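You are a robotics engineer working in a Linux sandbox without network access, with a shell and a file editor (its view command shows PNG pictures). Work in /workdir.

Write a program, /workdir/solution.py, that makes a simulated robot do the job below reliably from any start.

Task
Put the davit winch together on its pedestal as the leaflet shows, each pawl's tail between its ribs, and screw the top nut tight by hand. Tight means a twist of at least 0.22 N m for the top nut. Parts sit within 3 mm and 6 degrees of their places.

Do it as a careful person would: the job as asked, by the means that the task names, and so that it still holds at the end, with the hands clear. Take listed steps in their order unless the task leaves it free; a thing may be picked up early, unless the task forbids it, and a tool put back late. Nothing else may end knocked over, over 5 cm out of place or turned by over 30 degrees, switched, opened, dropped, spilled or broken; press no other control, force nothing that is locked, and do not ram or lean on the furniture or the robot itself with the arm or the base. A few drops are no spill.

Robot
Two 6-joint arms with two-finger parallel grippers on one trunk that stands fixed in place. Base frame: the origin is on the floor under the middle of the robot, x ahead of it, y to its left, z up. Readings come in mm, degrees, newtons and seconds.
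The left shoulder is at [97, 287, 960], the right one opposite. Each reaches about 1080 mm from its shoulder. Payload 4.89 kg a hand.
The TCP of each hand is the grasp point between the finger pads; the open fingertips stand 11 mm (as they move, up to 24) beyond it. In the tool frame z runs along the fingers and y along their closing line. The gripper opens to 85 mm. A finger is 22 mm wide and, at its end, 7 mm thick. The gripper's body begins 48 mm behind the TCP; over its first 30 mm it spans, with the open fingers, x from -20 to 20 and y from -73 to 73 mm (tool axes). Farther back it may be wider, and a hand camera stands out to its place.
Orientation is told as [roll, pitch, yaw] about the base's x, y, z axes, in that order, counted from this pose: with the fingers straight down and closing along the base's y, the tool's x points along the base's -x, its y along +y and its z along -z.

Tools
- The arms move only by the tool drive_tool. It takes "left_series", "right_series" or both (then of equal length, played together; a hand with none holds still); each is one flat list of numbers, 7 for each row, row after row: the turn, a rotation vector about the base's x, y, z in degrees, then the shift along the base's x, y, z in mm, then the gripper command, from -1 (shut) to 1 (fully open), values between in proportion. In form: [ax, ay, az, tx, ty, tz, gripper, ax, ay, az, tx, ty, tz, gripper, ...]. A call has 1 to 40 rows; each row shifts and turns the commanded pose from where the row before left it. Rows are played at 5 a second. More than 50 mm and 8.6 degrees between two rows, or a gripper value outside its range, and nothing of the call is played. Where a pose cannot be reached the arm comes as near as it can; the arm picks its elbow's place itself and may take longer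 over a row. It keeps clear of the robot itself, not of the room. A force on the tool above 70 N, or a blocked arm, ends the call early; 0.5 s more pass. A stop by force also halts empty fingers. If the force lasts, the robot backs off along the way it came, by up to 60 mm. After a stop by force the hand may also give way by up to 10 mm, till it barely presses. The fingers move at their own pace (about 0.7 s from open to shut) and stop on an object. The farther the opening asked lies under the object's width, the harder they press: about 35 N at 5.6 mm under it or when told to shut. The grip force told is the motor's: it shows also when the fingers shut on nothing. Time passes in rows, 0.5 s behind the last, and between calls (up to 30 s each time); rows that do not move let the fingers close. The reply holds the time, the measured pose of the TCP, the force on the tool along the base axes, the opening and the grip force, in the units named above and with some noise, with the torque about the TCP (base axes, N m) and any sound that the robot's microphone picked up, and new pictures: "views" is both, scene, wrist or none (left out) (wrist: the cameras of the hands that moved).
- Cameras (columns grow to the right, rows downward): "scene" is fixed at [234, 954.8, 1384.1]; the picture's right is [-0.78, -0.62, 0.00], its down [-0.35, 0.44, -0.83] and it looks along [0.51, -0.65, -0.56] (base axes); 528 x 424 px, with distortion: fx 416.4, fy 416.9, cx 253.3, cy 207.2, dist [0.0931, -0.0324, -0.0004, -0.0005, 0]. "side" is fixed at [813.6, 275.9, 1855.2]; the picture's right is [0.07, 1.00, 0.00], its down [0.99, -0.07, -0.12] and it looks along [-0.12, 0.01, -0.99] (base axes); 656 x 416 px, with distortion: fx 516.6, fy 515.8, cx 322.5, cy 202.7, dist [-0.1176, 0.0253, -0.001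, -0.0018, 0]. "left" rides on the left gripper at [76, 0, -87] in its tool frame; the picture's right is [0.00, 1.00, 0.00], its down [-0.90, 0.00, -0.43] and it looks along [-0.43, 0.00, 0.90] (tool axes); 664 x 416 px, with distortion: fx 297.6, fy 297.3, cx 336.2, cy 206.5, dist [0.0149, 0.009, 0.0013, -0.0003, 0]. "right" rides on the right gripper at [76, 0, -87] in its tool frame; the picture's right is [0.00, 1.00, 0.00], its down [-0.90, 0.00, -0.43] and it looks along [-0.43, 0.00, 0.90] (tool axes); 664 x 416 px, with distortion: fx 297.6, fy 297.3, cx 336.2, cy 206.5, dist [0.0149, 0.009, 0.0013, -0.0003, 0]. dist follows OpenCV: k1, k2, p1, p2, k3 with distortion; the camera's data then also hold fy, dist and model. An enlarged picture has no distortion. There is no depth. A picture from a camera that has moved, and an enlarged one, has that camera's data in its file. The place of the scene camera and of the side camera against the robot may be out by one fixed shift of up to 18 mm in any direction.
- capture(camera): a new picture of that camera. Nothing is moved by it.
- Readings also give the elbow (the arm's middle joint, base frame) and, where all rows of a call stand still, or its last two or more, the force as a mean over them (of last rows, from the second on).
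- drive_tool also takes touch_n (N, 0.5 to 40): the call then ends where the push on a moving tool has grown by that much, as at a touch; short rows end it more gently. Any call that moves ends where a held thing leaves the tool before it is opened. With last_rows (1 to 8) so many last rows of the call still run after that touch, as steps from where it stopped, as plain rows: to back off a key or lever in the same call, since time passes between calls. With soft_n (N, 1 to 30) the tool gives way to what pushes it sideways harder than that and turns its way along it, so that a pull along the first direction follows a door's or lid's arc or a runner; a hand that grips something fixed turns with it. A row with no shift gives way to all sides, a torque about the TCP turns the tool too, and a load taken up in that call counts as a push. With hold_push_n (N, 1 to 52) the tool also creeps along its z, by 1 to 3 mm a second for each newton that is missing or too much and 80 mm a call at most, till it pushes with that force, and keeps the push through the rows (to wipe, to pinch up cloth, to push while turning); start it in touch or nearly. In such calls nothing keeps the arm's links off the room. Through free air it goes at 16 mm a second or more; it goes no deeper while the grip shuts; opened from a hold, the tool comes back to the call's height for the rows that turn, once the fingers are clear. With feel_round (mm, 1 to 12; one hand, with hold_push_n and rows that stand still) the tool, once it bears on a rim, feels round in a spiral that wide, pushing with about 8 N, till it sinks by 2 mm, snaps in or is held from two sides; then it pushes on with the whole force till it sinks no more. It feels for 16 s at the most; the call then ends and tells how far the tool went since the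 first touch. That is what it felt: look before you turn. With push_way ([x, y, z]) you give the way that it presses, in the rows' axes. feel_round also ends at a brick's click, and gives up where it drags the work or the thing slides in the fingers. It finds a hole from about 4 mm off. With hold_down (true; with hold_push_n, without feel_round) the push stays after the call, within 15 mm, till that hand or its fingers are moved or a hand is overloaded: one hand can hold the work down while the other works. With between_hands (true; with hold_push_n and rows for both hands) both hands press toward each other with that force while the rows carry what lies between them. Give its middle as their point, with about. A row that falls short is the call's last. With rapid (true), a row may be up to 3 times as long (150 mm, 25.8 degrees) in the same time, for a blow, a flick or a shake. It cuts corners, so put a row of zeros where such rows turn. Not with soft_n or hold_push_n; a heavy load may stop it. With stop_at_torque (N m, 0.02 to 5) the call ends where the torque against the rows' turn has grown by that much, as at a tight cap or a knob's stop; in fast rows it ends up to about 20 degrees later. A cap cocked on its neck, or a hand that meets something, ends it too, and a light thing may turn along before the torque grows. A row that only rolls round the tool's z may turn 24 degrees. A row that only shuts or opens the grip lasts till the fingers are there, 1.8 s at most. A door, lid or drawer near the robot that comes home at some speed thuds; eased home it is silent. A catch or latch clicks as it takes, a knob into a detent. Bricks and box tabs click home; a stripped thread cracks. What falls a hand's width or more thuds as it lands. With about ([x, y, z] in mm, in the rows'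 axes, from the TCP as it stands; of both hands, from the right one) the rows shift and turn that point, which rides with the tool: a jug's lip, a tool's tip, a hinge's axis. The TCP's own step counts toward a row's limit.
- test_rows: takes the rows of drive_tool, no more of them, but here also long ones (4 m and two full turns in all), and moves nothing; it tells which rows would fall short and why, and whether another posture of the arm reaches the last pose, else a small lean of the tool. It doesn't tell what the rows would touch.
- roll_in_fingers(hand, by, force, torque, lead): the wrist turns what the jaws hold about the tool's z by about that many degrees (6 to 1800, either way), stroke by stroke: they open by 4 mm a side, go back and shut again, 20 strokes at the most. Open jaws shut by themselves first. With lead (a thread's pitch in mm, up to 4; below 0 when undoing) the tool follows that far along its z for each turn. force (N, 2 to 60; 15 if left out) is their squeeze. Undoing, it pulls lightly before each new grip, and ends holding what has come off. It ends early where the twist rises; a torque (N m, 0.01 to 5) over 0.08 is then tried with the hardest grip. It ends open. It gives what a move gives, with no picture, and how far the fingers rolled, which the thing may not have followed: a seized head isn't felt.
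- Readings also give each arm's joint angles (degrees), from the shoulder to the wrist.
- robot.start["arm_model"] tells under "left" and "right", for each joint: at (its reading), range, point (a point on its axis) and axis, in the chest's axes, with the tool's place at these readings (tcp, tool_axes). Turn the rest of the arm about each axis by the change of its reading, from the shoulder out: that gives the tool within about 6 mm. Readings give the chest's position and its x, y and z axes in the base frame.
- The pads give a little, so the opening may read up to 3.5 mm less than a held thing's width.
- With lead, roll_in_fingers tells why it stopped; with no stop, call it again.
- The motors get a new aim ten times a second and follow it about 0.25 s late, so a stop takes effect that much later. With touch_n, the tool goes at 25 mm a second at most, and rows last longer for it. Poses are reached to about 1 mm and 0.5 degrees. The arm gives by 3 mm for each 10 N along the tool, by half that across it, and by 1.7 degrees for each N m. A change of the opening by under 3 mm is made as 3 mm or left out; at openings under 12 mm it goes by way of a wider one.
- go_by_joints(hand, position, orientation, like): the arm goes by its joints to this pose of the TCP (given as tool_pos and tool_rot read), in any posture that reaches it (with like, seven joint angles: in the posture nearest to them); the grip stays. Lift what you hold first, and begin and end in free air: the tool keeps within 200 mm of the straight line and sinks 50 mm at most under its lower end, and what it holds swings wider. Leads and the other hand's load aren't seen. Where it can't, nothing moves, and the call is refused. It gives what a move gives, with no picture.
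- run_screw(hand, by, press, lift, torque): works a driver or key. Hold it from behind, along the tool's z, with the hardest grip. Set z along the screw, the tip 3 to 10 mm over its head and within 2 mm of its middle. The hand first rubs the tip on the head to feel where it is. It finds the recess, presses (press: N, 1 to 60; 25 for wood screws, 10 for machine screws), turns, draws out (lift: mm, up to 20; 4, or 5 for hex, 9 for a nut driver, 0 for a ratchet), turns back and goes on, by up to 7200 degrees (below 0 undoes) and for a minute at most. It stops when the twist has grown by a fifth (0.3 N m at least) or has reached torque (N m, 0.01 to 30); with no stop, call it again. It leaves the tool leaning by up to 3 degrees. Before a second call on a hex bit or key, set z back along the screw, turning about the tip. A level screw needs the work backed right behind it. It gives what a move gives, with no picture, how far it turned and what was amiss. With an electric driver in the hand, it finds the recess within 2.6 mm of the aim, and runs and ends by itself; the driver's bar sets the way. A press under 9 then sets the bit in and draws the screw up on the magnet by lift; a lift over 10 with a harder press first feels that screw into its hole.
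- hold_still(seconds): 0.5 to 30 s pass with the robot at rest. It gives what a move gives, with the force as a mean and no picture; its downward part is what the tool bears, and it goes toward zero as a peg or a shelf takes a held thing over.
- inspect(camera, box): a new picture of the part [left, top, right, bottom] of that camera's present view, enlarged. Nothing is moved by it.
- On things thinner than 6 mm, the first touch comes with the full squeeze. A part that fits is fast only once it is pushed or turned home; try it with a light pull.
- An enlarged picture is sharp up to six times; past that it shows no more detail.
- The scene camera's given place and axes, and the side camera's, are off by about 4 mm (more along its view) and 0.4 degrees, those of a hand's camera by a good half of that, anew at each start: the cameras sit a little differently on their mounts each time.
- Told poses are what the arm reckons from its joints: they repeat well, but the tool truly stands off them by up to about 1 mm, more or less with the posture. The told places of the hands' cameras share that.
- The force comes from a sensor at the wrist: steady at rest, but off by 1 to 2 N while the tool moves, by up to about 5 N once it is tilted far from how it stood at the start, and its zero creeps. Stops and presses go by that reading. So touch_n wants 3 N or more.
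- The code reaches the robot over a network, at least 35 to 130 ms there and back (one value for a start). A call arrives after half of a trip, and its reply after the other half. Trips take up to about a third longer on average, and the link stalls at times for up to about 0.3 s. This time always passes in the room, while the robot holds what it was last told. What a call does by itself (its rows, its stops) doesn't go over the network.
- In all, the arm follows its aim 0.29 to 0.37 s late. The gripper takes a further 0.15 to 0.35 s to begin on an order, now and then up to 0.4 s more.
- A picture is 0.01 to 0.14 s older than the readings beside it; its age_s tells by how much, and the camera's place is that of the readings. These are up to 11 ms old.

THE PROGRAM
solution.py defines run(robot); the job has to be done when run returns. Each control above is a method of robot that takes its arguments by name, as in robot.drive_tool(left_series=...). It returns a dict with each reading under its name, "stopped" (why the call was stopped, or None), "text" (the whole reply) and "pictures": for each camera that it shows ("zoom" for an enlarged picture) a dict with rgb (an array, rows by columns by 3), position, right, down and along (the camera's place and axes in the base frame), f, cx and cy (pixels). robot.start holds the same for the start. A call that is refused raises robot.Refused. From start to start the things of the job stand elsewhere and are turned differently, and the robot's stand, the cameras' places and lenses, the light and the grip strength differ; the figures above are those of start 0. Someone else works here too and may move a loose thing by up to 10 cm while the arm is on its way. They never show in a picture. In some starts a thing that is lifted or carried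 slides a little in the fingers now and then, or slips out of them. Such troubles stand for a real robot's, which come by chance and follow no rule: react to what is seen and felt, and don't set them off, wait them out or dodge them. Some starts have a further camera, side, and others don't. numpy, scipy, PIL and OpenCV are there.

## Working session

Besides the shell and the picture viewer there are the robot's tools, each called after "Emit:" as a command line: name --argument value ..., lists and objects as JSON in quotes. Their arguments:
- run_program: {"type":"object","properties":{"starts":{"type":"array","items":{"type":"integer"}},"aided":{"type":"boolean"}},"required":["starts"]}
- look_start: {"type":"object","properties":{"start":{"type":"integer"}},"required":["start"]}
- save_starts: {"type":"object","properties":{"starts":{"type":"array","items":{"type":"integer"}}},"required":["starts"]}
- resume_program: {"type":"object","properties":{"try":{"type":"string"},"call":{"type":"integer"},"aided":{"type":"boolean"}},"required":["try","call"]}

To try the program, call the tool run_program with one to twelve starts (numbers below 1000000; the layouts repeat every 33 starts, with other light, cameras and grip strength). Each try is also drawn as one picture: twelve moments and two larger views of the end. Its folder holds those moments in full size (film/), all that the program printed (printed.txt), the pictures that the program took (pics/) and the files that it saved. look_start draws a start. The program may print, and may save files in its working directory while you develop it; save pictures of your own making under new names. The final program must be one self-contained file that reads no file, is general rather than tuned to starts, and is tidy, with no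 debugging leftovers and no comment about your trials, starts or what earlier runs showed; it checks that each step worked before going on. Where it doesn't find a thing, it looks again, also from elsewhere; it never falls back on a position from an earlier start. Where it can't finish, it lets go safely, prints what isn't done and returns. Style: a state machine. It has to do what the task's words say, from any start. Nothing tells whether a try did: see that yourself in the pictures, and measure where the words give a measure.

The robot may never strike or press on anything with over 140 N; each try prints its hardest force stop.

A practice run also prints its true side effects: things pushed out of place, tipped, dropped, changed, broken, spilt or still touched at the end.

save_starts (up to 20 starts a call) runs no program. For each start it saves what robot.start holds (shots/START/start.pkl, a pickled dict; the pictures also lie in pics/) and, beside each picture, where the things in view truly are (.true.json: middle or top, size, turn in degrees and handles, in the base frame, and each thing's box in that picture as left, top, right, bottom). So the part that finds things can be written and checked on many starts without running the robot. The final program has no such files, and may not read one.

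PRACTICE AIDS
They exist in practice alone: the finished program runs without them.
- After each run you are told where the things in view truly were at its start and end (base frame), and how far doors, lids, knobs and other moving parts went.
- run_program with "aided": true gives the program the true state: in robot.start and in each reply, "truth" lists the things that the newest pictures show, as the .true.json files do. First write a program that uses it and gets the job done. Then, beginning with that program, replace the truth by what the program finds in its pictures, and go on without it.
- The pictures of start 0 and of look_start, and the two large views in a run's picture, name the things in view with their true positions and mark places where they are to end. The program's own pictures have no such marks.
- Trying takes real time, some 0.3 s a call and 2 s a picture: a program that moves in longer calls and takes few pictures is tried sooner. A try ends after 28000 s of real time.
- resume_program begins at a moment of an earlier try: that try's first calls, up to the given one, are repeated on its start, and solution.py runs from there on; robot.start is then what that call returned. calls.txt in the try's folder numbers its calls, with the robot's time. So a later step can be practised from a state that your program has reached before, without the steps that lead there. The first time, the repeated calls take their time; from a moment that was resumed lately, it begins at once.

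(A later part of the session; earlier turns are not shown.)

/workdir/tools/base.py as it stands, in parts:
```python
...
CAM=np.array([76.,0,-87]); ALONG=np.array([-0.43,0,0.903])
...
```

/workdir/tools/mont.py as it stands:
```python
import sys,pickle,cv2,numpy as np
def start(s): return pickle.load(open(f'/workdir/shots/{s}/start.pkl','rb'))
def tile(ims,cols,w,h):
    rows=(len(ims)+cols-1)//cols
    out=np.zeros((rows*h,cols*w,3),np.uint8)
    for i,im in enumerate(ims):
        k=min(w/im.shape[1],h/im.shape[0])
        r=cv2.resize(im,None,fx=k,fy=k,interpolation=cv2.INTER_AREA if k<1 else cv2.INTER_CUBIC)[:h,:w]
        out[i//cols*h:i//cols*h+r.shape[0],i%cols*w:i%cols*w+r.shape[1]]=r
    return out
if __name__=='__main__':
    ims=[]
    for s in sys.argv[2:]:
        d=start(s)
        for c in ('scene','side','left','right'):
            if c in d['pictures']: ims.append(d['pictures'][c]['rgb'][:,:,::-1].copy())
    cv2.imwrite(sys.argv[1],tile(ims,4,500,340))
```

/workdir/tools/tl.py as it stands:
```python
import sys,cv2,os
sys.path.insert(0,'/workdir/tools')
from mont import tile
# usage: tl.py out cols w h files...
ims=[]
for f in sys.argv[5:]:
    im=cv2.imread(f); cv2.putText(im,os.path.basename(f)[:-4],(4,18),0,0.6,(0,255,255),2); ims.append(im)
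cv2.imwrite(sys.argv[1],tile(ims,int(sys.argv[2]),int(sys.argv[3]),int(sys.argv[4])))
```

Emit:
run_program --starts '[1]'

```text
start 1: the program ran to its end; ended at 77 s after 54 calls; force stops 0; side effects: none; picture: runs/007_start1/film.png
truly, at the start (base frame, mm): winch pedestal middle [748.0, 137.0, 794.0], turned -92.0 degrees; gear bush middle [660.0, 5.0, 742.0], turned -90.0 degrees; winch gear middle [720.0, 5.0, 740.0], turned -90.0 degrees; winch pawl middle [660.0, -107.0, 740.0], turned -90.0 degrees; roller bearing middle [795.0, 0.0, 744.0], turned -90.0 degrees; thrust washer middle [873.0, 0.0, 743.0], turned -90.0 degrees; gear bush middle [660.0, -45.0, 742.0], turned -90.0 degrees; winch gear middle [720.0, -60.0, 740.0], turned -90.0 degrees; winch pawl middle [660.0, -177.0, 740.0], turned -90.0 degrees; roller bearing middle [795.0, -75.0, 744.0], turned -90.0 degrees; thrust washer middle [873.0, -80.0, 743.0], turned -90.0 degrees; bearing spacer middle [725.0, -127.0, 742.0], turned -90.0 degrees; winch drum middle [910.0, 489.0, 779.0], turned -14.0 degrees; lower jaw middle [855.0, 330.0, 745.0], turned -90.0 degrees; stripper ring middle [639.0, 352.0, 739.0], turned -66.0 degrees; upper jaw middle [674.0, 473.0, 743.0], turned -121.0 degrees
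truly, at the end (base frame, mm): winch pedestal middle [748.0, 137.0, 794.0], turned -92.0 degrees; gear bush middle [660.0, 5.0, 742.0], turned -90.0 degrees; winch gear middle [720.0, 5.0, 740.0], turned -90.0 degrees; winch pawl middle [660.0, -107.0, 740.0], turned -90.0 degrees; roller bearing middle [795.0, 0.0, 744.0], turned -90.0 degrees; thrust washer middle [873.0, 0.0, 743.0], turned -90.0 degrees; gear bush middle [660.0, -45.0, 742.0], turned -90.0 degrees; winch gear middle [720.0, -60.0, 740.0], turned -90.0 degrees; winch pawl middle [660.0, -177.0, 740.0], turned -90.0 degrees; roller bearing middle [795.0, -75.0, 744.0], turned -90.0 degrees; thrust washer middle [873.0, -80.0, 743.0], turned -90.0 degrees; bearing spacer middle [725.0, -127.0, 742.0], turned -90.0 degrees; winch drum middle [910.0, 489.0, 779.0], turned -14.0 degrees; lower jaw middle [855.0, 330.0, 745.0], turned -90.0 degrees; stripper ring middle [639.0, 352.0, 739.0], turned -66.0 degrees; upper jaw middle [674.0, 473.0, 743.0], turned -121.0 degrees
```

```bash
cd /workdir; cat > tools/t1.py <<'E'
import sys; sys.path.insert(0,'tools')
from base import *
import glob
np.set_printoptions(suppress=True,linewidth=200)
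for f in sorted(glob.glob('runs/007_start1/*.pkl')):
    z=pickle.load(open(f,'rb')); p,R=z['tool']; h=z['hand']
    print(f[-11:],np.round(R.T@(z['position']-p),2),np.round(R.T@z['along'],4),np.round(R.T@z['right'],4),z['f'],z['cx'],z['cy'],z['last'][h+'_joint angles'])
print(z['reply'])
E
python3 tools/t1.py; cd runs/007_start1;  python3 ../../tools/tl.py ../../v/m.png 4 500 313 left0[0-7].png right0[0-7].png
```

```text
/left00.pkl [ 74.37   0.43 -87.24] [-0.4293 -0.0009  0.9032] [-0.0001  1.      0.001 ] 718.3 333.4 208.8 [13.2, 66.2, 0.0, 13.7, 55.1, 92.9, -6.1]
/left01.pkl [ 74.47   0.37 -86.7 ] [-0.4287  0.0005  0.9034] [-0.0005  1.     -0.0007] 718.3 333.4 208.8 [11.6, 32.5, 0.0, 78.2, 110.7, 90.1, -8.3]
/left02.pkl [ 74.88   0.27 -86.1 ] [-0.4294 -0.0009  0.9031] [0.0001 1.     0.0009] 718.0 334.6 211.2 [9.0, 21.3, 0.0, 112.2, 158.2, 85.4, -9.9]
/left03.pkl [ 74.93   1.51 -86.67] [-0.4293 -0.0017  0.9032] [0.0001 1.     0.0019] 718.3 331.1 208.8 [9.4, 34.8, 0.0, 74.5, 109.2, 90.1, -70.6]
/left04.pkl [ 75.17   1.36 -86.93] [-0.429  -0.0005  0.9034] [-0.0007  1.0001  0.0002] 718.0 332.3 211.2 [20.8, 49.8, 0.0, 47.9, 84.4, 111.3, -56.5]
/left05.pkl [ 76.52   1.02 -86.08] [-0.4316 -0.0013  0.902 ] [-0.0004  1.      0.0013] 718.0 332.3 211.2 [20.9, 33.1, 0.0, 84.1, 130.1, 111.5, -121.7]
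/left06.pkl [ 76.34   1.18 -86.35] [-0.431  -0.0012  0.9023] [-0.0009  0.9999  0.0009] 718.3 332.3 208.8 [14.0, 35.8, 0.0, 74.4, 116.3, 98.1, -126.6]
/left07.pkl [ 74.45   0.84 -87.54] [-0.4289  0.0001  0.9033] [-0.0002  1.     -0.0002] 882.4 339.7 206.1 [14.1, 66.8, 0.0, 3.4, 47.6, 96.2, -18.0]
/left08.pkl [ 74.6   -0.46 -87.06] [-0.4287  0.      0.9034] [-0.0004  1.     -0.0002] 698.2 354.2 200.5 [15.3, 36.0, 0.0, 73.3, 107.3, 93.6, 42.5]
/left09.pkl [ 74.34  -0.59 -87.01] [-0.4292  0.0004  0.9032] [ 0.0006  1.     -0.0001] 694.2 358.6 211.2 [5.5, 49.3, 0.0, 48.3, 78.3, 76.6, 29.8]
/left10.pkl [ 75.7   -1.33 -86.94] [-0.4311  0.001   0.9023] [ 0.0001  1.     -0.001 ] 694.2 356.4 229.7 [1.6, 32.3, 0.0, 83.1, 116.4, 66.7, 88.6]
/left11.pkl [ 75.67  -1.47 -86.96] [-0.4298  0.0008  0.903 ] [-0.0006  1.     -0.0012] 686.4 356.1 222.6 [9.5, 37.0, 0.0, 71.8, 107.9, 81.1, 96.6]
/left12.pkl [ 74.52   0.6  -87.3 ] [-0.4293 -0.0004  0.9031] [-0.0002  1.      0.0004] 693.7 341.4 204.1 [14.0, 60.5, 0.0, 26.5, 64.4, 96.0, -18.3]
right00.pkl [ 76.4    0.51 -86.84] [-0.4293  0.0003  0.9032] [-0.0007  1.     -0.0007] 829.9 212.1 -5.9 [28.2, 69.3, 0.0, 2.9, 55.0, 91.6, 1.0]
right01.pkl [ 76.04   0.75 -87.28] [-0.4295  0.0009  0.9031] [-0.0003  0.9999 -0.0012] 943.2 219.1 71.6 [25.4, 31.7, 0.0, 77.0, 115.9, 86.3, -2.2]
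right02.pkl [ 75.94   0.66 -87.62] [-0.4299 -0.0001  0.9029] [-0.0012  1.     -0.0005] 1004.0 240.2 190.8 [21.2, 21.7, 0.0, 110.4, 163.0, 78.3, -3.7]
right03.pkl [ 76.68  -0.38 -87.28] [-0.4298 -0.      0.9029] [0.0001 1.     0.0002] 812.4 34.4 287.9 [30.9, 35.1, 0.0, 71.2, 112.8, 95.1, 62.6]
right04.pkl [ 76.51  -0.11 -86.93] [-0.4294  0.0001  0.9032] [-0.0007  1.     -0.0005] 786.7 24.6 236.5 [21.7, 50.4, 0.0, 41.1, 79.6, 77.2, 52.7]
right05.pkl [ 76.03  -0.7  -87.15] [-0.4303 -0.0007  0.9027] [-0.0006  0.9999  0.0004] 750.8 146.7 520.9 [19.7, 34.5, 0.0, 72.9, 112.2, 73.3, 112.8]
right06.pkl [ 75.92  -0.69 -87.11] [-0.4306 -0.0016  0.9025] [-0.0002  1.      0.0017] 694.2 154.1 484.7 [27.5, 39.8, 0.0, 61.4, 103.6, 88.5, 119.7]
right07.pkl [ 76.54   0.12 -86.96] [-0.4294 -0.0001  0.9032] [-0.001   1.     -0.0003] 966.3 111.6 86.1 [27.1, 65.7, 0.0, 1.7, 52.8, 87.8, 22.2]
right08.pkl [ 75.51   0.91 -87.12] [-0.4301  0.0008  0.9028] [-0.0004  1.     -0.001 ] 897.4 456.6 19.9 [20.8, 38.3, 0.0, 66.0, 101.2, 78.1, -45.5]
right09.pkl [ 75.92   0.88 -87.37] [-0.4306  0.0016  0.9026] [ 0.0005  1.     -0.0015] 820.0 438.8 -27.8 [32.7, 50.9, 0.0, 42.0, 82.7, 100.5, -31.1]
right10.pkl [ 75.27   0.4  -87.4 ] [-0.431   0.0015  0.9023] [ 0.0005  1.     -0.0014] 787.1 665.7 205.0 [33.5, 37.4, 0.0, 69.5, 110.8, 104.0, -91.6]
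right11.pkl [ 74.94   0.8  -87.23] [-0.4313  0.0007  0.9022] [-0.0002  1.     -0.0009] 758.2 670.4 207.6 [27.6, 44.0, 0.0, 54.3, 93.9, 92.4, -97.8]
right12.pkl [ 76.44   0.26 -87.  ] [-0.4293 -0.      0.9032] [0.0006 1.     0.0003] 780.0 123.7 48.5 [27.2, 57.6, 0.0, 28.4, 71.5, 88.0, 22.1]
{'stopped': None, 'text': '2.62 times; it has an f, cx and cy of its own', '2.62 times; it has an f, cx and cy of its own': ''}
```

View /workdir/v/m.png

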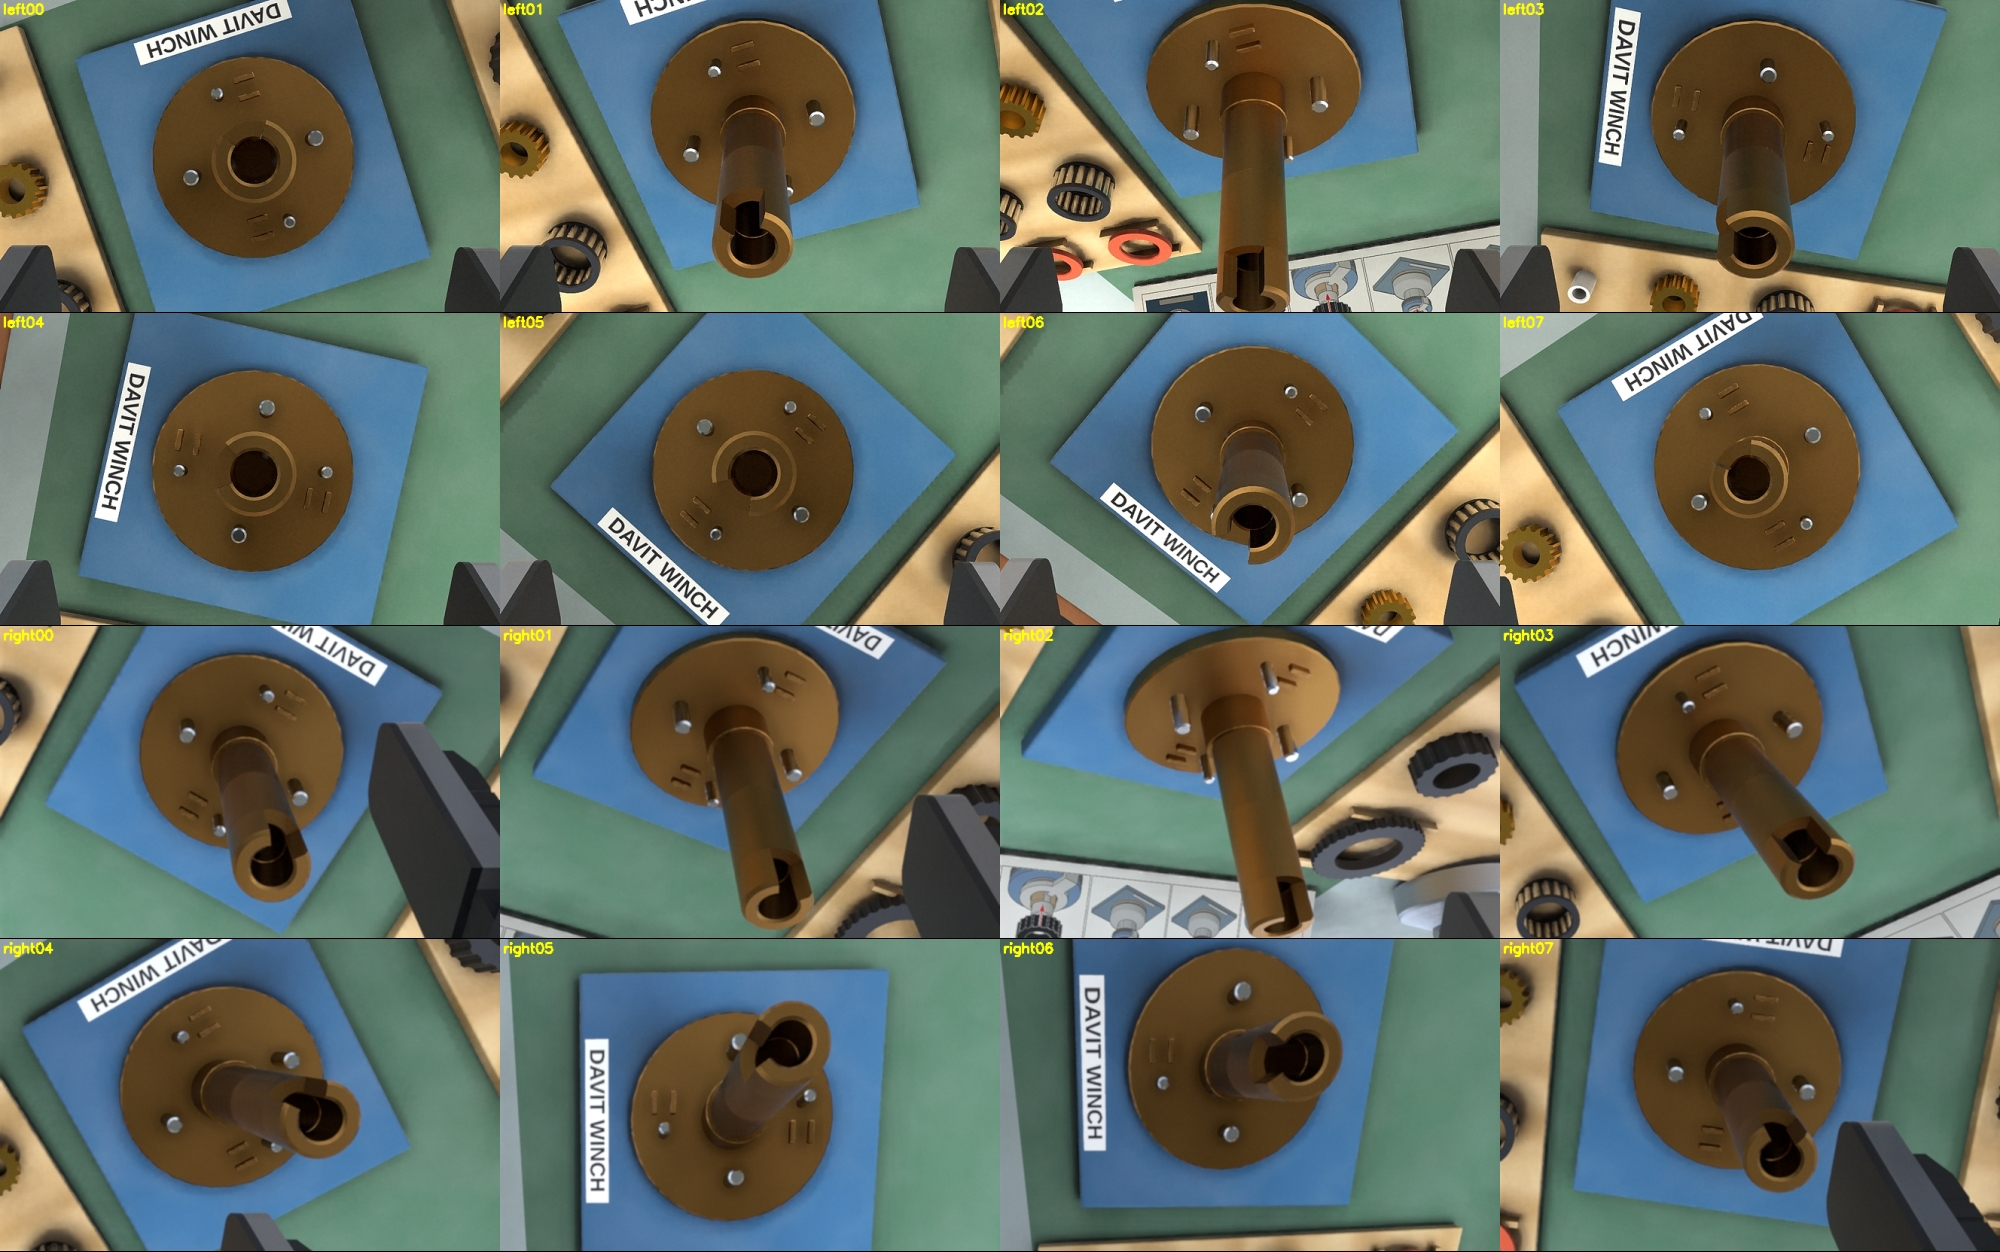

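```bash
cd /workdir; cat > tools/meas.py <<'E'
"""dev: measure dimensions by bundle adjustment on edges"""
import sys; sys.path.insert(0,'/workdir/tools')
from base import *
from mont import tile
import glob
from scipy.optimize import least_squares
np.set_printoptions(suppress=True,linewidth=200,precision=3)
class V:
    def __init__(s,f):
        z=pickle.load(open(f,'rb')); s.z=z; s.rgb=z['rgb']; s.img=cv2.GaussianBlur(z['rgb'].astype(np.float32),(0,0),0.7)
        s.p=np.array(z['position'],float); s.R=Rot.from_matrix(np.array([z['right'],z['down'],z['along']]).T).as_matrix(); s.f=z['f']; s.c=np.array([z['cx'],z['cy']])
    def proj(s,P,d=None):
        R,p=s.R,s.p
        if d is not None: p=p+R@d[:3]; R=R@Rot.from_rotvec(d[3:],degrees=True).as_matrix()
        q=(P-p)@R
        return q[:,:2]/q[:,2:]*s.f+s.c
def circ(r,z,at=(0,0),arc=(0,360),n=60):
    a=np.radians(np.linspace(arc[0],arc[1],n,endpoint=False)+(arc[1]-arc[0])/n/2)
    return np.c_[at[0]+r*np.cos(a),at[1]+r*np.sin(a),np.full(n,z)],np.c_[-np.sin(a),np.cos(a),0*a]
def line(a,b,n=20):
    a=np.array(a,float);b=np.array(b,float);t=(np.arange(n)+.5)/n
    return a+t[:,None]*(b-a),np.tile((b-a)/np.linalg.norm(b-a),(n,1))
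def flank(eye,r,z0,z1,at=(0,0),n=20):
    d=eye[:2]-at; D=np.hypot(*d); a=math.atan2(d[1],d[0]); b=math.acos(min(1,r/D)); o=[]
    for s in(1,-1):
        x,y=at[0]+r*math.cos(a+s*b),at[1]+r*math.sin(a+s*b); o.append(line((x,y,z0),(x,y,z1),n))
    return o
def hidden(P,eye,tubes,eps=0.3):
    h=np.zeros(len(P),bool); D=eye-P
    for cx,cy,ri,ro,z0,z1 in tubes:
        t0=(z0+eps-P[:,2])/D[:,2];t1=(z1-eps-P[:,2])/D[:,2]
        lo=np.clip(np.minimum(t0,t1),0,1);hi=np.clip(np.maximum(t0,t1),0,1)
        o=P[:,:2]-(cx,cy);d=D[:,:2]
        tm=np.clip(-(o*d).sum(1)/((d*d).sum(1)+1e-9),lo,hi)
        f=lambda t:np.linalg.norm(o+t[:,None]*d,axis=1)
        h|=(hi>lo)&(f(tm)<ro-eps)&(np.maximum(f(lo),f(hi))>(ri+eps if ri else -1))
    return h
def search(v,uv,n,L,thr=2.5):
    s=np.arange(-L-1,L+1.01,0.5)
    X=uv[:,None,:]+s[None,:,None]*n[:,None,:]
    pr=cv2.remap(v.img,X[...,0].astype(np.float32),X[...,1].astype(np.float32),cv2.INTER_CUBIC,borderMode=cv2.BORDER_REPLICATE)
    g=np.linalg.norm(pr[:,2:]-pr[:,:-2],axis=2); s=s[1:-1]
    pk=(g[:,1:-1]>=g[:,:-2])&(g[:,1:-1]>g[:,2:])&(g[:,1:-1]>thr)
    sc=np.where(pk,np.sqrt(g[:,1:-1])*np.exp(-(s[1:-1]/L)**2*1.5),0)
    i=sc.argmax(1)+1; r=np.arange(len(uv)); a,b,c=g[r,i-1],g[r,i],g[r,i+1]
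    off=s[i]+0.25*(a-c)/np.minimum(a-2*b+c,-1e-6)
    H,W=v.img.shape[:2]
    ok=(sc.max(1)>0)&(uv[:,0]>L)&(uv[:,0]<W-L)&(uv[:,1]>L)&(uv[:,1]<H-L)
    return off,ok,b
def pose(x):
    return Rot.from_euler('zxy',[x[5],x[3],x[4]],degrees=True).as_matrix(),np.array(x[:3])
def bundle(views,build,dims,free,x0,xs,ranges,camsig=(0.7,0.15),D0=None,show=None):
    """build(dims,eye)->(edges,tubes); x0 pose, xs its sigmas"""
    nv=len(views); th=np.r_[[dims[k] for k in free],x0,np.zeros(6*nv) if D0 is None else D0.ravel()]; nf=len(free)
    def geo(th,v):
        d=dict(dims); d.update(zip(free,th[:nf])); R,t=pose(th[nf:nf+6]); eye=R.T@(v.p-t)
        e,tu=build(d,eye); P=np.vstack([a for a,b in e]);T=np.vstack([b for a,b in e]); return P,T,R,t,eye,tu
    t0=th.copy(); t0[nf+6:]=0
    sig=np.r_[np.full(nf,5.),xs,np.tile([camsig[0]]*3+[camsig[1]]*3,nv)]
    for L in ranges:
        obs=[]
        for i,v in enumerate(views):
            P,T,R,t,eye,tu=geo(th,v); d=th[nf+6+6*i:nf+12+6*i]
            uv=v.proj(P@R.T+t,d); tt=v.proj((P+0.05*T)@R.T+t,d)-uv; tt/=np.linalg.norm(tt,axis=1)[:,None]+1e-12; n=np.c_[-tt[:,1],tt[:,0]]
            off,ok,g=search(v,uv,n,L); ok&=~hidden(P,eye,tu)
            obs.append((ok,n[ok],(uv+off[:,None]*n)[ok]))
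        def rv(th,i):
            v=views[i];P,T,R,t,eye,tu=geo(th,v); ok,n,q=obs[i]
            return ((v.proj(P[ok]@R.T+t,th[nf+6+6*i:nf+12+6*i])-q)*n).sum(1)
        for it in range(4):
            A=np.diag(1/sig**2); b=-(th-t0)/sig**2; allr=[]
            for i in range(nv):
                idx=list(range(nf+6))+list(range(nf+6+6*i,nf+12+6*i)); r=rv(th,i); allr.append(r)
                J=np.zeros((len(r),len(idx)))
                for k,j in enumerate(idx):
                    h=th.copy();h[j]+=1e-3;J[:,k]=(rv(h,i)-r)/1e-3
                c=max(0.35,L/5); w=1/(1+(r/c)**2)**2/c**2/2
                A[np.ix_(idx,idx)]+=J.T@(J*w[:,None]); b[idx]-=J.T@(w*r)
            th=th+np.linalg.solve(A,b)
    sd=np.sqrt(np.diag(np.linalg.inv(A)))
    print('median |r|',np.array([np.median(abs(r)) for r in allr]))
    print({k:'%.2f±%.2f'%(a,s) for k,a,s in zip(free,th,sd)}); print('pose',th[nf:nf+6])
    if show:
        ims=[]
        for i,v in enumerate(views):
            P,T,R,t,eye,tu=geo(th,v); uv=v.proj(P@R.T+t,th[nf+6+6*i:nf+12+6*i]); im=cv2.resize(v.rgb[:,:,::-1],None,fx=2,fy=2,interpolation=cv2.INTER_CUBIC)
            for (a,b),h in zip(uv,hidden(P,eye,tu)):
                if not h: cv2.circle(im,(int(a*2+1),int(b*2+1)),1,(0,255,0),-1)
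            ims.append(im)
        cv2.imwrite('/workdir/v/m.png',tile([ims[i] for i in show],2,1000,626))
    d=dict(dims); d.update(zip(free,th[:nf]))
    return d,th[nf:nf+6],th[nf+6:].reshape(-1,6)
def plane(v,uv,z):
    d=np.c_[(np.array(uv,float)-v.c)/v.f,np.ones(len(uv))]@v.R.T
    return v.p+d*((z-v.p[2])/d[:,2])[:,None]
def tri(obs):
    A=np.zeros((3,3));b=np.zeros(3)
    for v,uv in obs:
        d=v.R@np.r_[(np.array(uv)-v.c)/v.f,1];d/=np.linalg.norm(d);M=np.eye(3)-np.outer(d,d);A+=M;b+=M@v.p
    return np.linalg.solve(A,b)
E
cat > tools/t1.py <<'E'
from meas import *
d='/workdir/runs/006_start1/'
p0,p1,p2,p3,p3b,p0t,p1t,p3t=[V(d+n+'.pkl') for n in 'p0 p1 p2 p3 p3b p0t p1t p3t'.split()]
print('gear pin',tri([(p0,(219,207)),(p1,(851-664,245)),(p3b,(800-664,1086-832))]),tri([(p0,(455,216)),(p1,(1152-664,256)),(p3b,(1216-664,1098-832))]))
print('pawl pin',tri([(p0,(315,79)),(p1,(971-664,87)),(p3b,(964-664,927-832))]),tri([(p0,(359,343)),(p2,(1838-1328,219))]))
print('top',tri([(p0t,(347,632-416)),(p1t,(1005-664,708-416)),(p3t,(1672-1328,1167-832))]))
print('rib',tri([(p0,(368,104)),(p1,(1043-664,92)),(p3b,(1072-664,888-832))]))
print('rib ends',plane(p0,[(350,69),(389,71),(349,104),(388,105),(288,317),(326,319),(286,351),(325,353)],745))
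print('flange',plane(p0,[(156,208),(519,212),(338,30),(338,392)],741))
print('col',plane(p0t,[(196,212),(210,212),(253,212),(264,212),(430,212),(441,212),(485,212),(499,212),(270,90),(440,95)],863))
print('shoulder',tri([(p1,(1003-664,186)),(p3b,(1010-664,1040-832))]))
E
cd tools; python3 t1.py
```

```text
gear pin [747.929 103.525 764.659] [750.811 172.422 764.8  ]
pawl pin [710.466 131.427 762.295] [788.192 144.237 764.544]
top [749.67  137.581 863.763]
rib [716.475 147.531 749.497]
rib ends [[705.043 142.173 745.   ]
 [705.706 154.367 745.   ]
 [715.977 141.826 745.   ]
 [716.328 154.024 745.   ]
 [782.592 122.502 745.   ]
 [783.26  134.405 745.   ]
 [793.255 121.836 745.   ]
 [793.925 134.055 745.   ]]
flange [[748.323  80.573 741.   ]
 [749.973 195.72  741.   ]
 [692.132 138.478 741.   ]
 [806.971 138.101 741.   ]]
col [[749.404 123.128 863.   ]
 [749.408 124.479 863.   ]
 [749.422 128.628 863.   ]
 [749.425 129.69  863.   ]
 [749.478 145.71  863.   ]
 [749.481 146.772 863.   ]
 [749.495 151.019 863.   ]
 [749.499 152.37  863.   ]
 [737.659 130.311 863.   ]
 [738.193 146.707 863.   ]]
shoulder [732.234 138.21  766.619]
```

```bash
cd /workdir/tools; cat > t1.py <<'E'
from meas import *
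d='/workdir/runs/006_start1/'
vs=[V(d+n+'.pkl') for n in 'p0 p1 p2 p3 p3b p0t p1t p3t p2t'.split()]+[V(f) for f in sorted(glob.glob('/workdir/runs/007_start1/left*.pkl'))]
dims=dict(fr=56,fz=19.5,gy=34.5,gr=4,gz=39,gr2=3,px=38.5,py=7.5,pr=3,pr2=2,pz=37,cr=14.5,cr2=13.3,br=8,br2=9,top=138,sr=16.5,sz=40.5,slot=36,slz=118,plz=14,plx=85,ply=80,ch=1,rz=23.5,r0=3.5,r1=15.5,rw=3.9,rw2=6.7,lx0=-81,lx1=-66,ly=49)
def build(d,eye):
    e=[];g=type('D',(),d)
    e.append(circ(g.fr,g.fz-.5,n=120))
    tu=[(0,0,0,g.fr,g.plz,g.fz-.5),(0,0,0,g.sr,0,g.sz-.5),(0,0,g.br2,g.cr2,0,g.top),(0,0,g.br,g.cr,0,g.top-1.2)]
    for s in(1,-1):
        e.append(circ(g.gr2,g.gz,(0,s*g.gy),n=16)); e.append(circ(g.gr,g.gz-g.ch,(0,s*g.gy),n=16)); e+=flank(eye,g.gr,g.fz+1,g.gz-2,(0,s*g.gy),8)
        e.append(circ(g.pr2,g.pz,(s*g.px,s*g.py),n=12)); e.append(circ(g.pr,g.pz-g.ch,(s*g.px,s*g.py),n=12)); e+=flank(eye,g.pr,g.fz+1,g.pz-2,(s*g.px,s*g.py),8)
        tu+=[(0,s*g.gy,0,g.gr,0,g.gz-1),(s*g.px,s*g.py,0,g.pr,0,g.pz-1)]
        e.append(line((s*g.plx,-g.ply,g.plz),(s*g.plx,g.ply,g.plz),40)); e.append(line((-g.plx,s*g.ply,g.plz),(g.plx,s*g.ply,g.plz),40))
        e.append(line((g.lx0,s*g.ly,g.plz),(g.lx1,s*g.ly,g.plz),5))
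    e.append(line((g.lx0,-g.ly,g.plz),(g.lx0,g.ly,g.plz),20));e.append(line((g.lx1,-g.ly,g.plz),(g.lx1,g.ly,g.plz),20))
    arc=(-140,140)
    e+=[circ(g.cr,g.top-1.2,arc=arc,n=40),circ(g.cr2,g.top,arc=arc,n=40),circ(g.br2,g.top,arc=arc,n=30),circ(g.br,g.top-1,arc=arc,n=30)]
    e+=flank(eye,g.cr,g.sz+2,g.slz,n=30)
    e.append(circ(g.sr,g.sz-.5,n=30)); e.append(circ(g.cr,g.slz,arc=(150,210),n=8))
    for s in(1,-1):
        c,sn=-math.cos(math.radians(g.slot)),s*math.sin(math.radians(g.slot))
        e.append(line((g.cr*c,g.cr*sn,g.slz),(g.cr*c,g.cr*sn,g.top-2),10))
    return e,tu
x0=[749.3,138,725,0,0,-2]
dims,x,D=bundle(vs,build,dims,['plx','ply','fr','lx0','lx1','ly'],x0,[2,2,1,.01,.01,1],[16,10],camsig=(.5,.1))
free=[k for k in dims if k not in('top','rz','r0','r1','rw','rw2')]
dims,x,D=bundle(vs,build,dims,free,x,[2,2,1,.01,.01,1],[10,7,5,4,3,3],D0=D,show=[0,1,3,4,6,10])
print(D)
pickle.dump((dims,x,D),open('/workdir/v/ped.pkl','wb'))
E
time python3 t1.py
```

```text
median |r| [0.453 0.461 0.818 0.684 1.939 0.883 1.122 0.698 4.266 0.341 0.716 0.908 0.67  0.299 0.317 0.66  0.364 0.775 0.389 0.384 0.529 0.426]
{'plx': '84.79±0.07', 'ply': '79.89±0.06', 'fr': '56.51±0.04', 'lx0': '-82.65±0.10', 'lx1': '-69.45±0.09', 'ly': '45.34±0.14'}
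pose [749.327 137.301 726.687   0.013  -0.     -2.286]
median |r| [0.11  0.226 0.252 0.173 0.278 0.13  0.152 0.148 0.731 0.093 0.196 0.196 0.181 0.092 0.081 0.177 0.11  0.211 0.11  0.095 0.17  0.101]
{'fr': '56.55±0.08', 'fz': '19.93±0.19', 'gy': '34.44±0.05', 'gr': '4.06±0.01', 'gz': '39.71±0.16', 'gr2': '3.04±0.01', 'px': '38.50±0.06', 'py': '8.09±0.02', 'pr': '2.99±0.01', 'pr2': '3.07±0.02', 'pz': '35.89±0.16', 'cr': '14.67±0.02', 'cr2': '13.15±0.02', 'br': '8.03±0.01', 'br2': '9.09±0.01', 'sr': '16.59±0.03', 'sz': '41.20±0.16', 'slot': '34.92±0.07', 'slz': '119.79±0.04', 'plz': '11.47±0.22', 'plx': '85.82±0.12', 'ply': '80.78±0.12', 'ch': '0.97±0.05', 'lx0': '-83.42±0.12', 'lx1': '-70.10±0.10', 'ly': '45.84±0.08'}
pose [749.332 137.067 726.149   0.023   0.001  -2.333]
[[-0.129 -0.355  0.294 -0.062 -0.149 -0.084]
 [ 0.102 -0.174 -0.076 -0.047 -0.189 -0.083]
 [ 0.138 -0.279 -0.035  0.028 -0.138 -0.045]
 [ 0.214  0.492  0.011  0.039 -0.212 -0.166]
 [-0.08   0.567  0.118  0.083 -0.179 -0.135]
 [-0.16  -0.47   0.103 -0.054 -0.164 -0.073]
 [ 0.187 -0.226  0.226 -0.038 -0.201 -0.096]
 [-0.035 -0.008  0.136 -0.05  -0.15  -0.146]
 [ 0.28   0.367 -1.165 -0.067 -0.155 -0.055]
 [-0.127 -0.417 -0.025 -0.067 -0.109 -0.064]
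 [ 0.054 -0.062  0.175 -0.058 -0.185 -0.084]
 [ 0.464  0.039  0.136 -0.037 -0.222 -0.121]
 [-0.022 -0.469 -0.174 -0.023 -0.146 -0.034]
 [-0.284 -0.456  0.026 -0.041 -0.09  -0.07 ]
 [-0.286 -0.331 -0.038  0.033 -0.093 -0.058]
 [-0.065 -0.215  0.297  0.026 -0.127 -0.027]
 [-0.332 -0.285 -0.487 -0.041 -0.133 -0.062]
 [-0.069 -0.199  0.418 -0.035 -0.195 -0.126]
 [ 0.054 -0.256 -0.239 -0.086 -0.18  -0.045]
 [-0.176 -0.278  0.176 -0.003 -0.194 -0.064]
 [ 0.198 -0.235  0.183 -0.001 -0.224 -0.093]
 [-0.121 -0.52   0.135 -0.069 -0.124 -0.049]]
real	0m19.614s
user	0m22.270s
sys	0m0.168s
```

View /workdir/v/m.png

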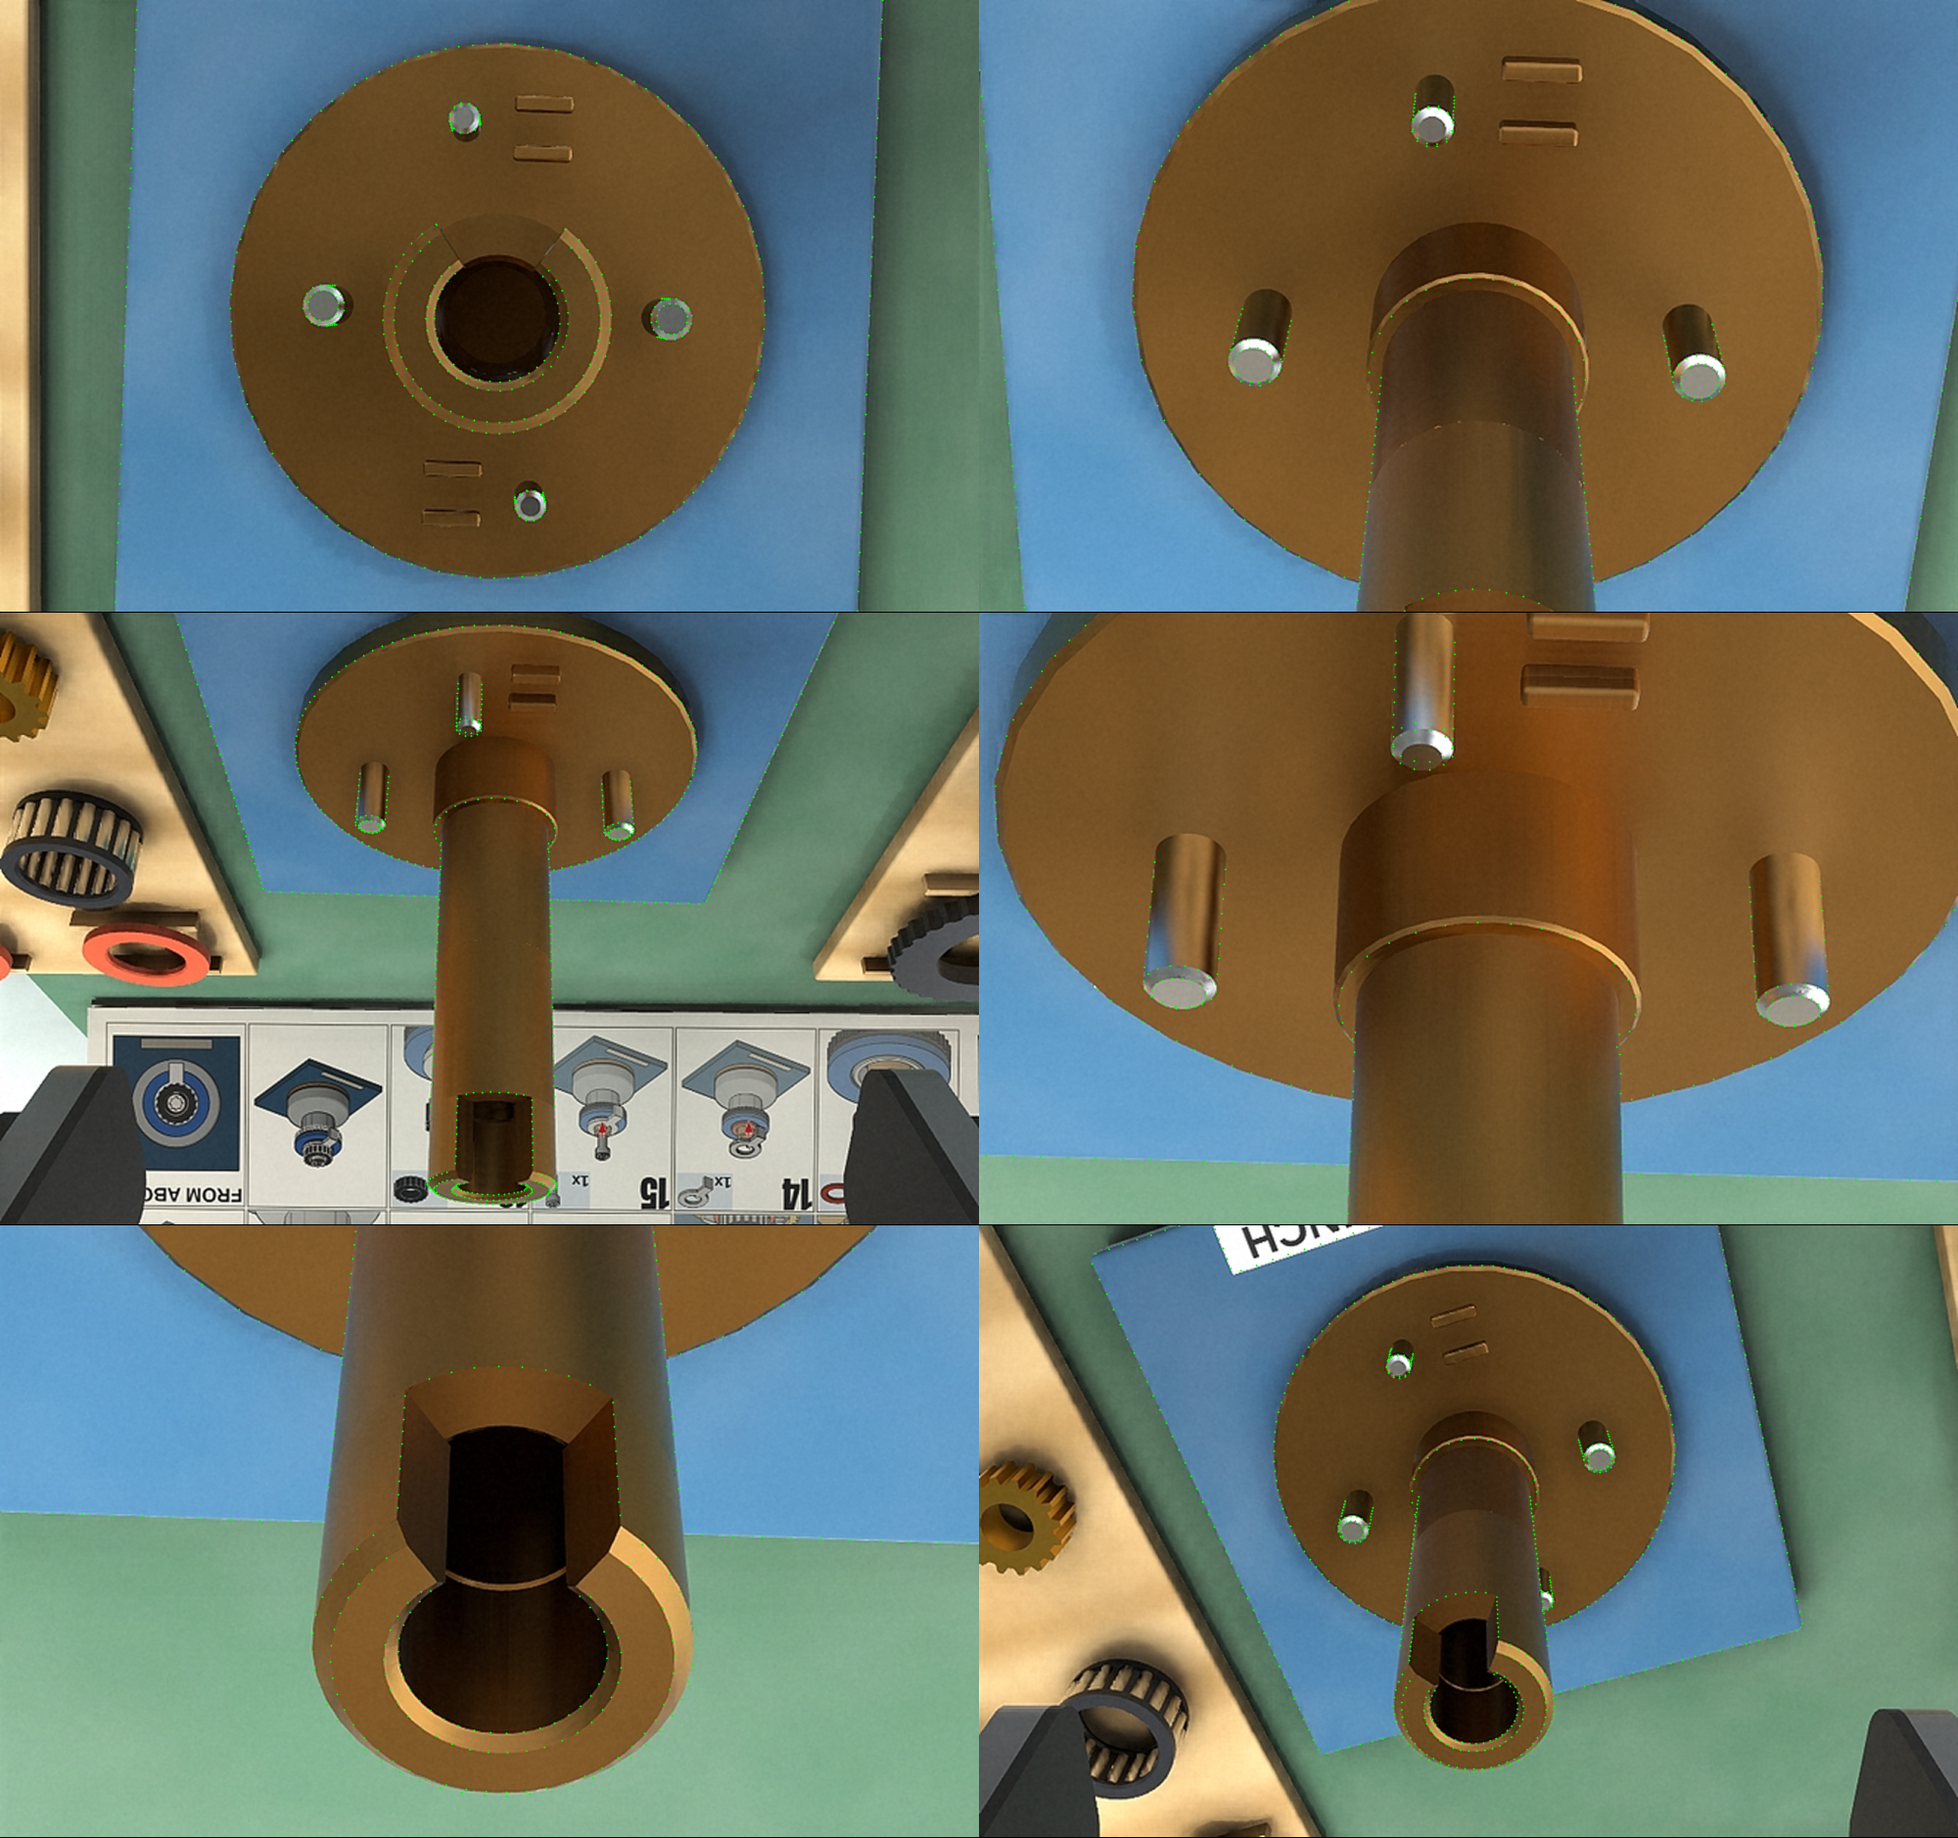

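```bash
cd /workdir/tools; python3 - <<'E'
s=open('t1.py').read()
i=s.index('x0=[749.3')
open('pedm.py','w').write(s[:i])
E
cat > t1.py <<'E'
from pedm import *
dims,x,D=pickle.load(open('/workdir/v/ped.pkl','rb'))
for k in dims:
    if k in('fz','gz','pz','sz','slz','plz'): dims[k]=138-(138-dims[k])/1.01
    elif k not in('top','slot','ch'): dims[k]/=1.01
dims.update(plx=85,ply=80,pr2=2,pz=dims['pz']+.8,gr2=3,gr=4,pr=3,ch=1)
free=[k for k in dims if k not in('top','rz','r0','r1','rw','rw2','plx','ply','pr2','gr2','gr','pr','ch')]
vs2=vs+[V(f) for f in sorted(glob.glob('/workdir/runs/007_start1/right*.pkl'))]
D=np.vstack([D,np.zeros((13,6))])
_,x,D=bundle(vs2,build,dims,[],x,[.1,.1,.1,.01,.01,.1],[14,10,6,4],D0=D,camsig=(3,.5))
dims,x,D=bundle(vs2,build,dims,free,x,[.1,.1,.1,.01,.01,.1],[4,3,3],D0=D,camsig=(3,.5))
pickle.dump((dims,x,D),open('/workdir/v/ped2.pkl','wb'))
for hand,sl in(('left',slice(9,22)),('right',slice(22,35))):
  for mode in('tool','cam'):
    def res(q):
        o=[]
        for v,d in zip(vs2[sl],D[sl]):
            Rt=v.R@Rot.from_rotvec(d[3:],degrees=True).as_matrix(); pt=v.p+v.R@d[:3]
            W=Rot.from_rotvec(q[9:12],degrees=True).as_matrix(); c=x[:3]+[0,0,80]
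            Rt=W@Rt; pt=W@(pt-c)+c+q[6:9]
            if mode=='cam': p,R=v.p,v.R
            else:
                tp,tR=v.z['tool']; a=np.array([-0.43,0,math.sqrt(1-.43**2)]); M=np.array([[0,1,0],np.cross(a,[0,1,0]),a]).T; p=tp+tR@CAM; R=tR@M
            p=p+R@q[:3]; R=R@Rot.from_rotvec(q[3:6],degrees=True).as_matrix()
            # error of the pedestal's middle as seen
            cc=c+q[6:9]; e=R@(Rt.T@(cc-pt))+p-cc
            o.append(np.r_[e,Rot.from_matrix(R@Rt.T).as_rotvec(degrees=True)*2])
        return np.array(o)
    s=least_squares(lambda q:res(q).ravel(),np.zeros(12))
    print(hand,mode,s.x,'rms',np.sqrt((res(s.x)**2).mean(0)), 'ped',x[:3]+s.x[6:9])
    if mode=='cam': print(res(s.x))
E
time python3 t1.py
```

```text
median |r| [0.118 0.219 0.22  0.174 0.256 0.166 0.147 0.126 0.75  0.096 0.187 0.176 0.176 0.098 0.087 0.185 0.108 0.217 0.113 0.105 0.175 0.099 0.394 0.381 0.395 0.353 0.437 1.312 1.121 0.362 0.386 0.419 0.378
 0.306 0.372]
{}
pose [749.276 137.088 726.152   0.023  -0.002  -2.297]
median |r| [0.123 0.216 0.258 0.178 0.265 0.175 0.156 0.104 0.505 0.106 0.193 0.163 0.161 0.103 0.097 0.197 0.108 0.21  0.109 0.114 0.167 0.107 0.348 0.331 0.335 0.337 0.363 0.94  0.905 0.346 0.34  0.355 0.332
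 0.291 0.355]
{'fr': '56.03±0.01', 'fz': '20.94±0.05', 'gy': '34.11±0.01', 'gz': '40.68±0.05', 'px': '38.11±0.02', 'py': '8.02±0.01', 'pz': '37.70±0.05', 'cr': '14.51±0.01', 'cr2': '13.02±0.01', 'br': '7.94±0.01', 'br2': '9.00±0.01', 'sr': '16.38±0.02', 'sz': '42.16±0.06', 'slot': '34.91±0.06', 'slz': '119.97±0.03', 'plz': '12.77±0.06', 'lx0': '-82.55±0.03', 'lx1': '-69.36±0.03', 'ly': '45.40±0.04'}
pose [749.228 137.115 726.155   0.022  -0.005  -2.281]
left tool [-0.175 -0.02   2.738 -0.021 -0.136 -0.245 -1.156  0.017 -0.532 -0.006 -0.004  0.138] rms [0.093 0.146 0.163 0.068 0.052 0.045] ped [748.072 137.132 725.623]
left cam [-0.185 -0.358  2.781 -0.016 -0.143 -0.195 -0.074 -0.074 -1.029  0.01   0.067  0.077] rms [0.089 0.143 0.161 0.019 0.032 0.032] ped [749.154 137.041 725.126]
[[-0.031 -0.111 -0.026 -0.044  0.015  0.001]
 [-0.154  0.104 -0.063  0.009 -0.017 -0.014]
 [-0.005 -0.206 -0.224  0.026 -0.04   0.017]
 [ 0.093 -0.279 -0.109  0.004  0.024  0.039]
 [ 0.056  0.007  0.024  0.014  0.008 -0.021]
 [-0.032 -0.007 -0.035 -0.004  0.034  0.006]
 [ 0.052  0.14   0.295  0.026  0.013  0.046]
 [ 0.071  0.238  0.084 -0.009 -0.04  -0.008]
 [-0.104  0.092  0.201 -0.009 -0.059 -0.087]
 [-0.105 -0.136 -0.349 -0.027  0.061  0.025]
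 [-0.077  0.111  0.074  0.005 -0.014 -0.002]
 [ 0.159  0.082  0.076  0.005 -0.004 -0.02 ]
 [ 0.077 -0.035  0.052  0.006  0.019  0.018]]
right tool [ 0.568 -1.317 -1.967 -0.217  0.014  0.344 -0.1   -0.379 -0.857 -0.063 -0.081 -0.138] rms [0.706 0.509 1.039 0.457 0.428 0.124] ped [749.127 136.736 725.298]
right cam [ 0.522 -1.5   -2.429 -0.188  0.008  0.393 -1.108 -0.214 -0.401 -0.047 -0.007 -0.202] rms [0.736 0.503 1.038 0.466 0.423 0.118] ped [748.12  136.901 725.753]
[[ 0.158 -0.24  -0.303  0.123 -0.414 -0.023]
 [ 0.044 -0.151 -0.413  0.244 -0.271 -0.178]
 [ 0.039 -0.032 -0.349  0.553 -0.218 -0.233]
 [-0.802 -0.705 -0.713 -0.228 -0.264  0.097]
 [-0.766 -0.655 -0.704 -0.419 -0.161  0.022]
 [ 1.487  0.257  2.581 -0.755  0.769  0.137]
 [ 1.576  0.565  2.205 -0.953  0.815  0.154]
 [ 0.148 -0.658 -0.578 -0.095 -0.412  0.006]
 [-0.122  0.4   -0.506  0.285  0.03  -0.094]
 [-0.046  0.381 -0.108  0.432 -0.194  0.122]
 [-0.499  0.704 -0.544  0.538  0.303 -0.096]
 [-0.791  0.639 -0.433  0.391  0.443 -0.013]
 [-0.425 -0.505 -0.137 -0.117 -0.426  0.099]]
real	0m16.268s
user	0m16.508s
sys	0m0.148s
```

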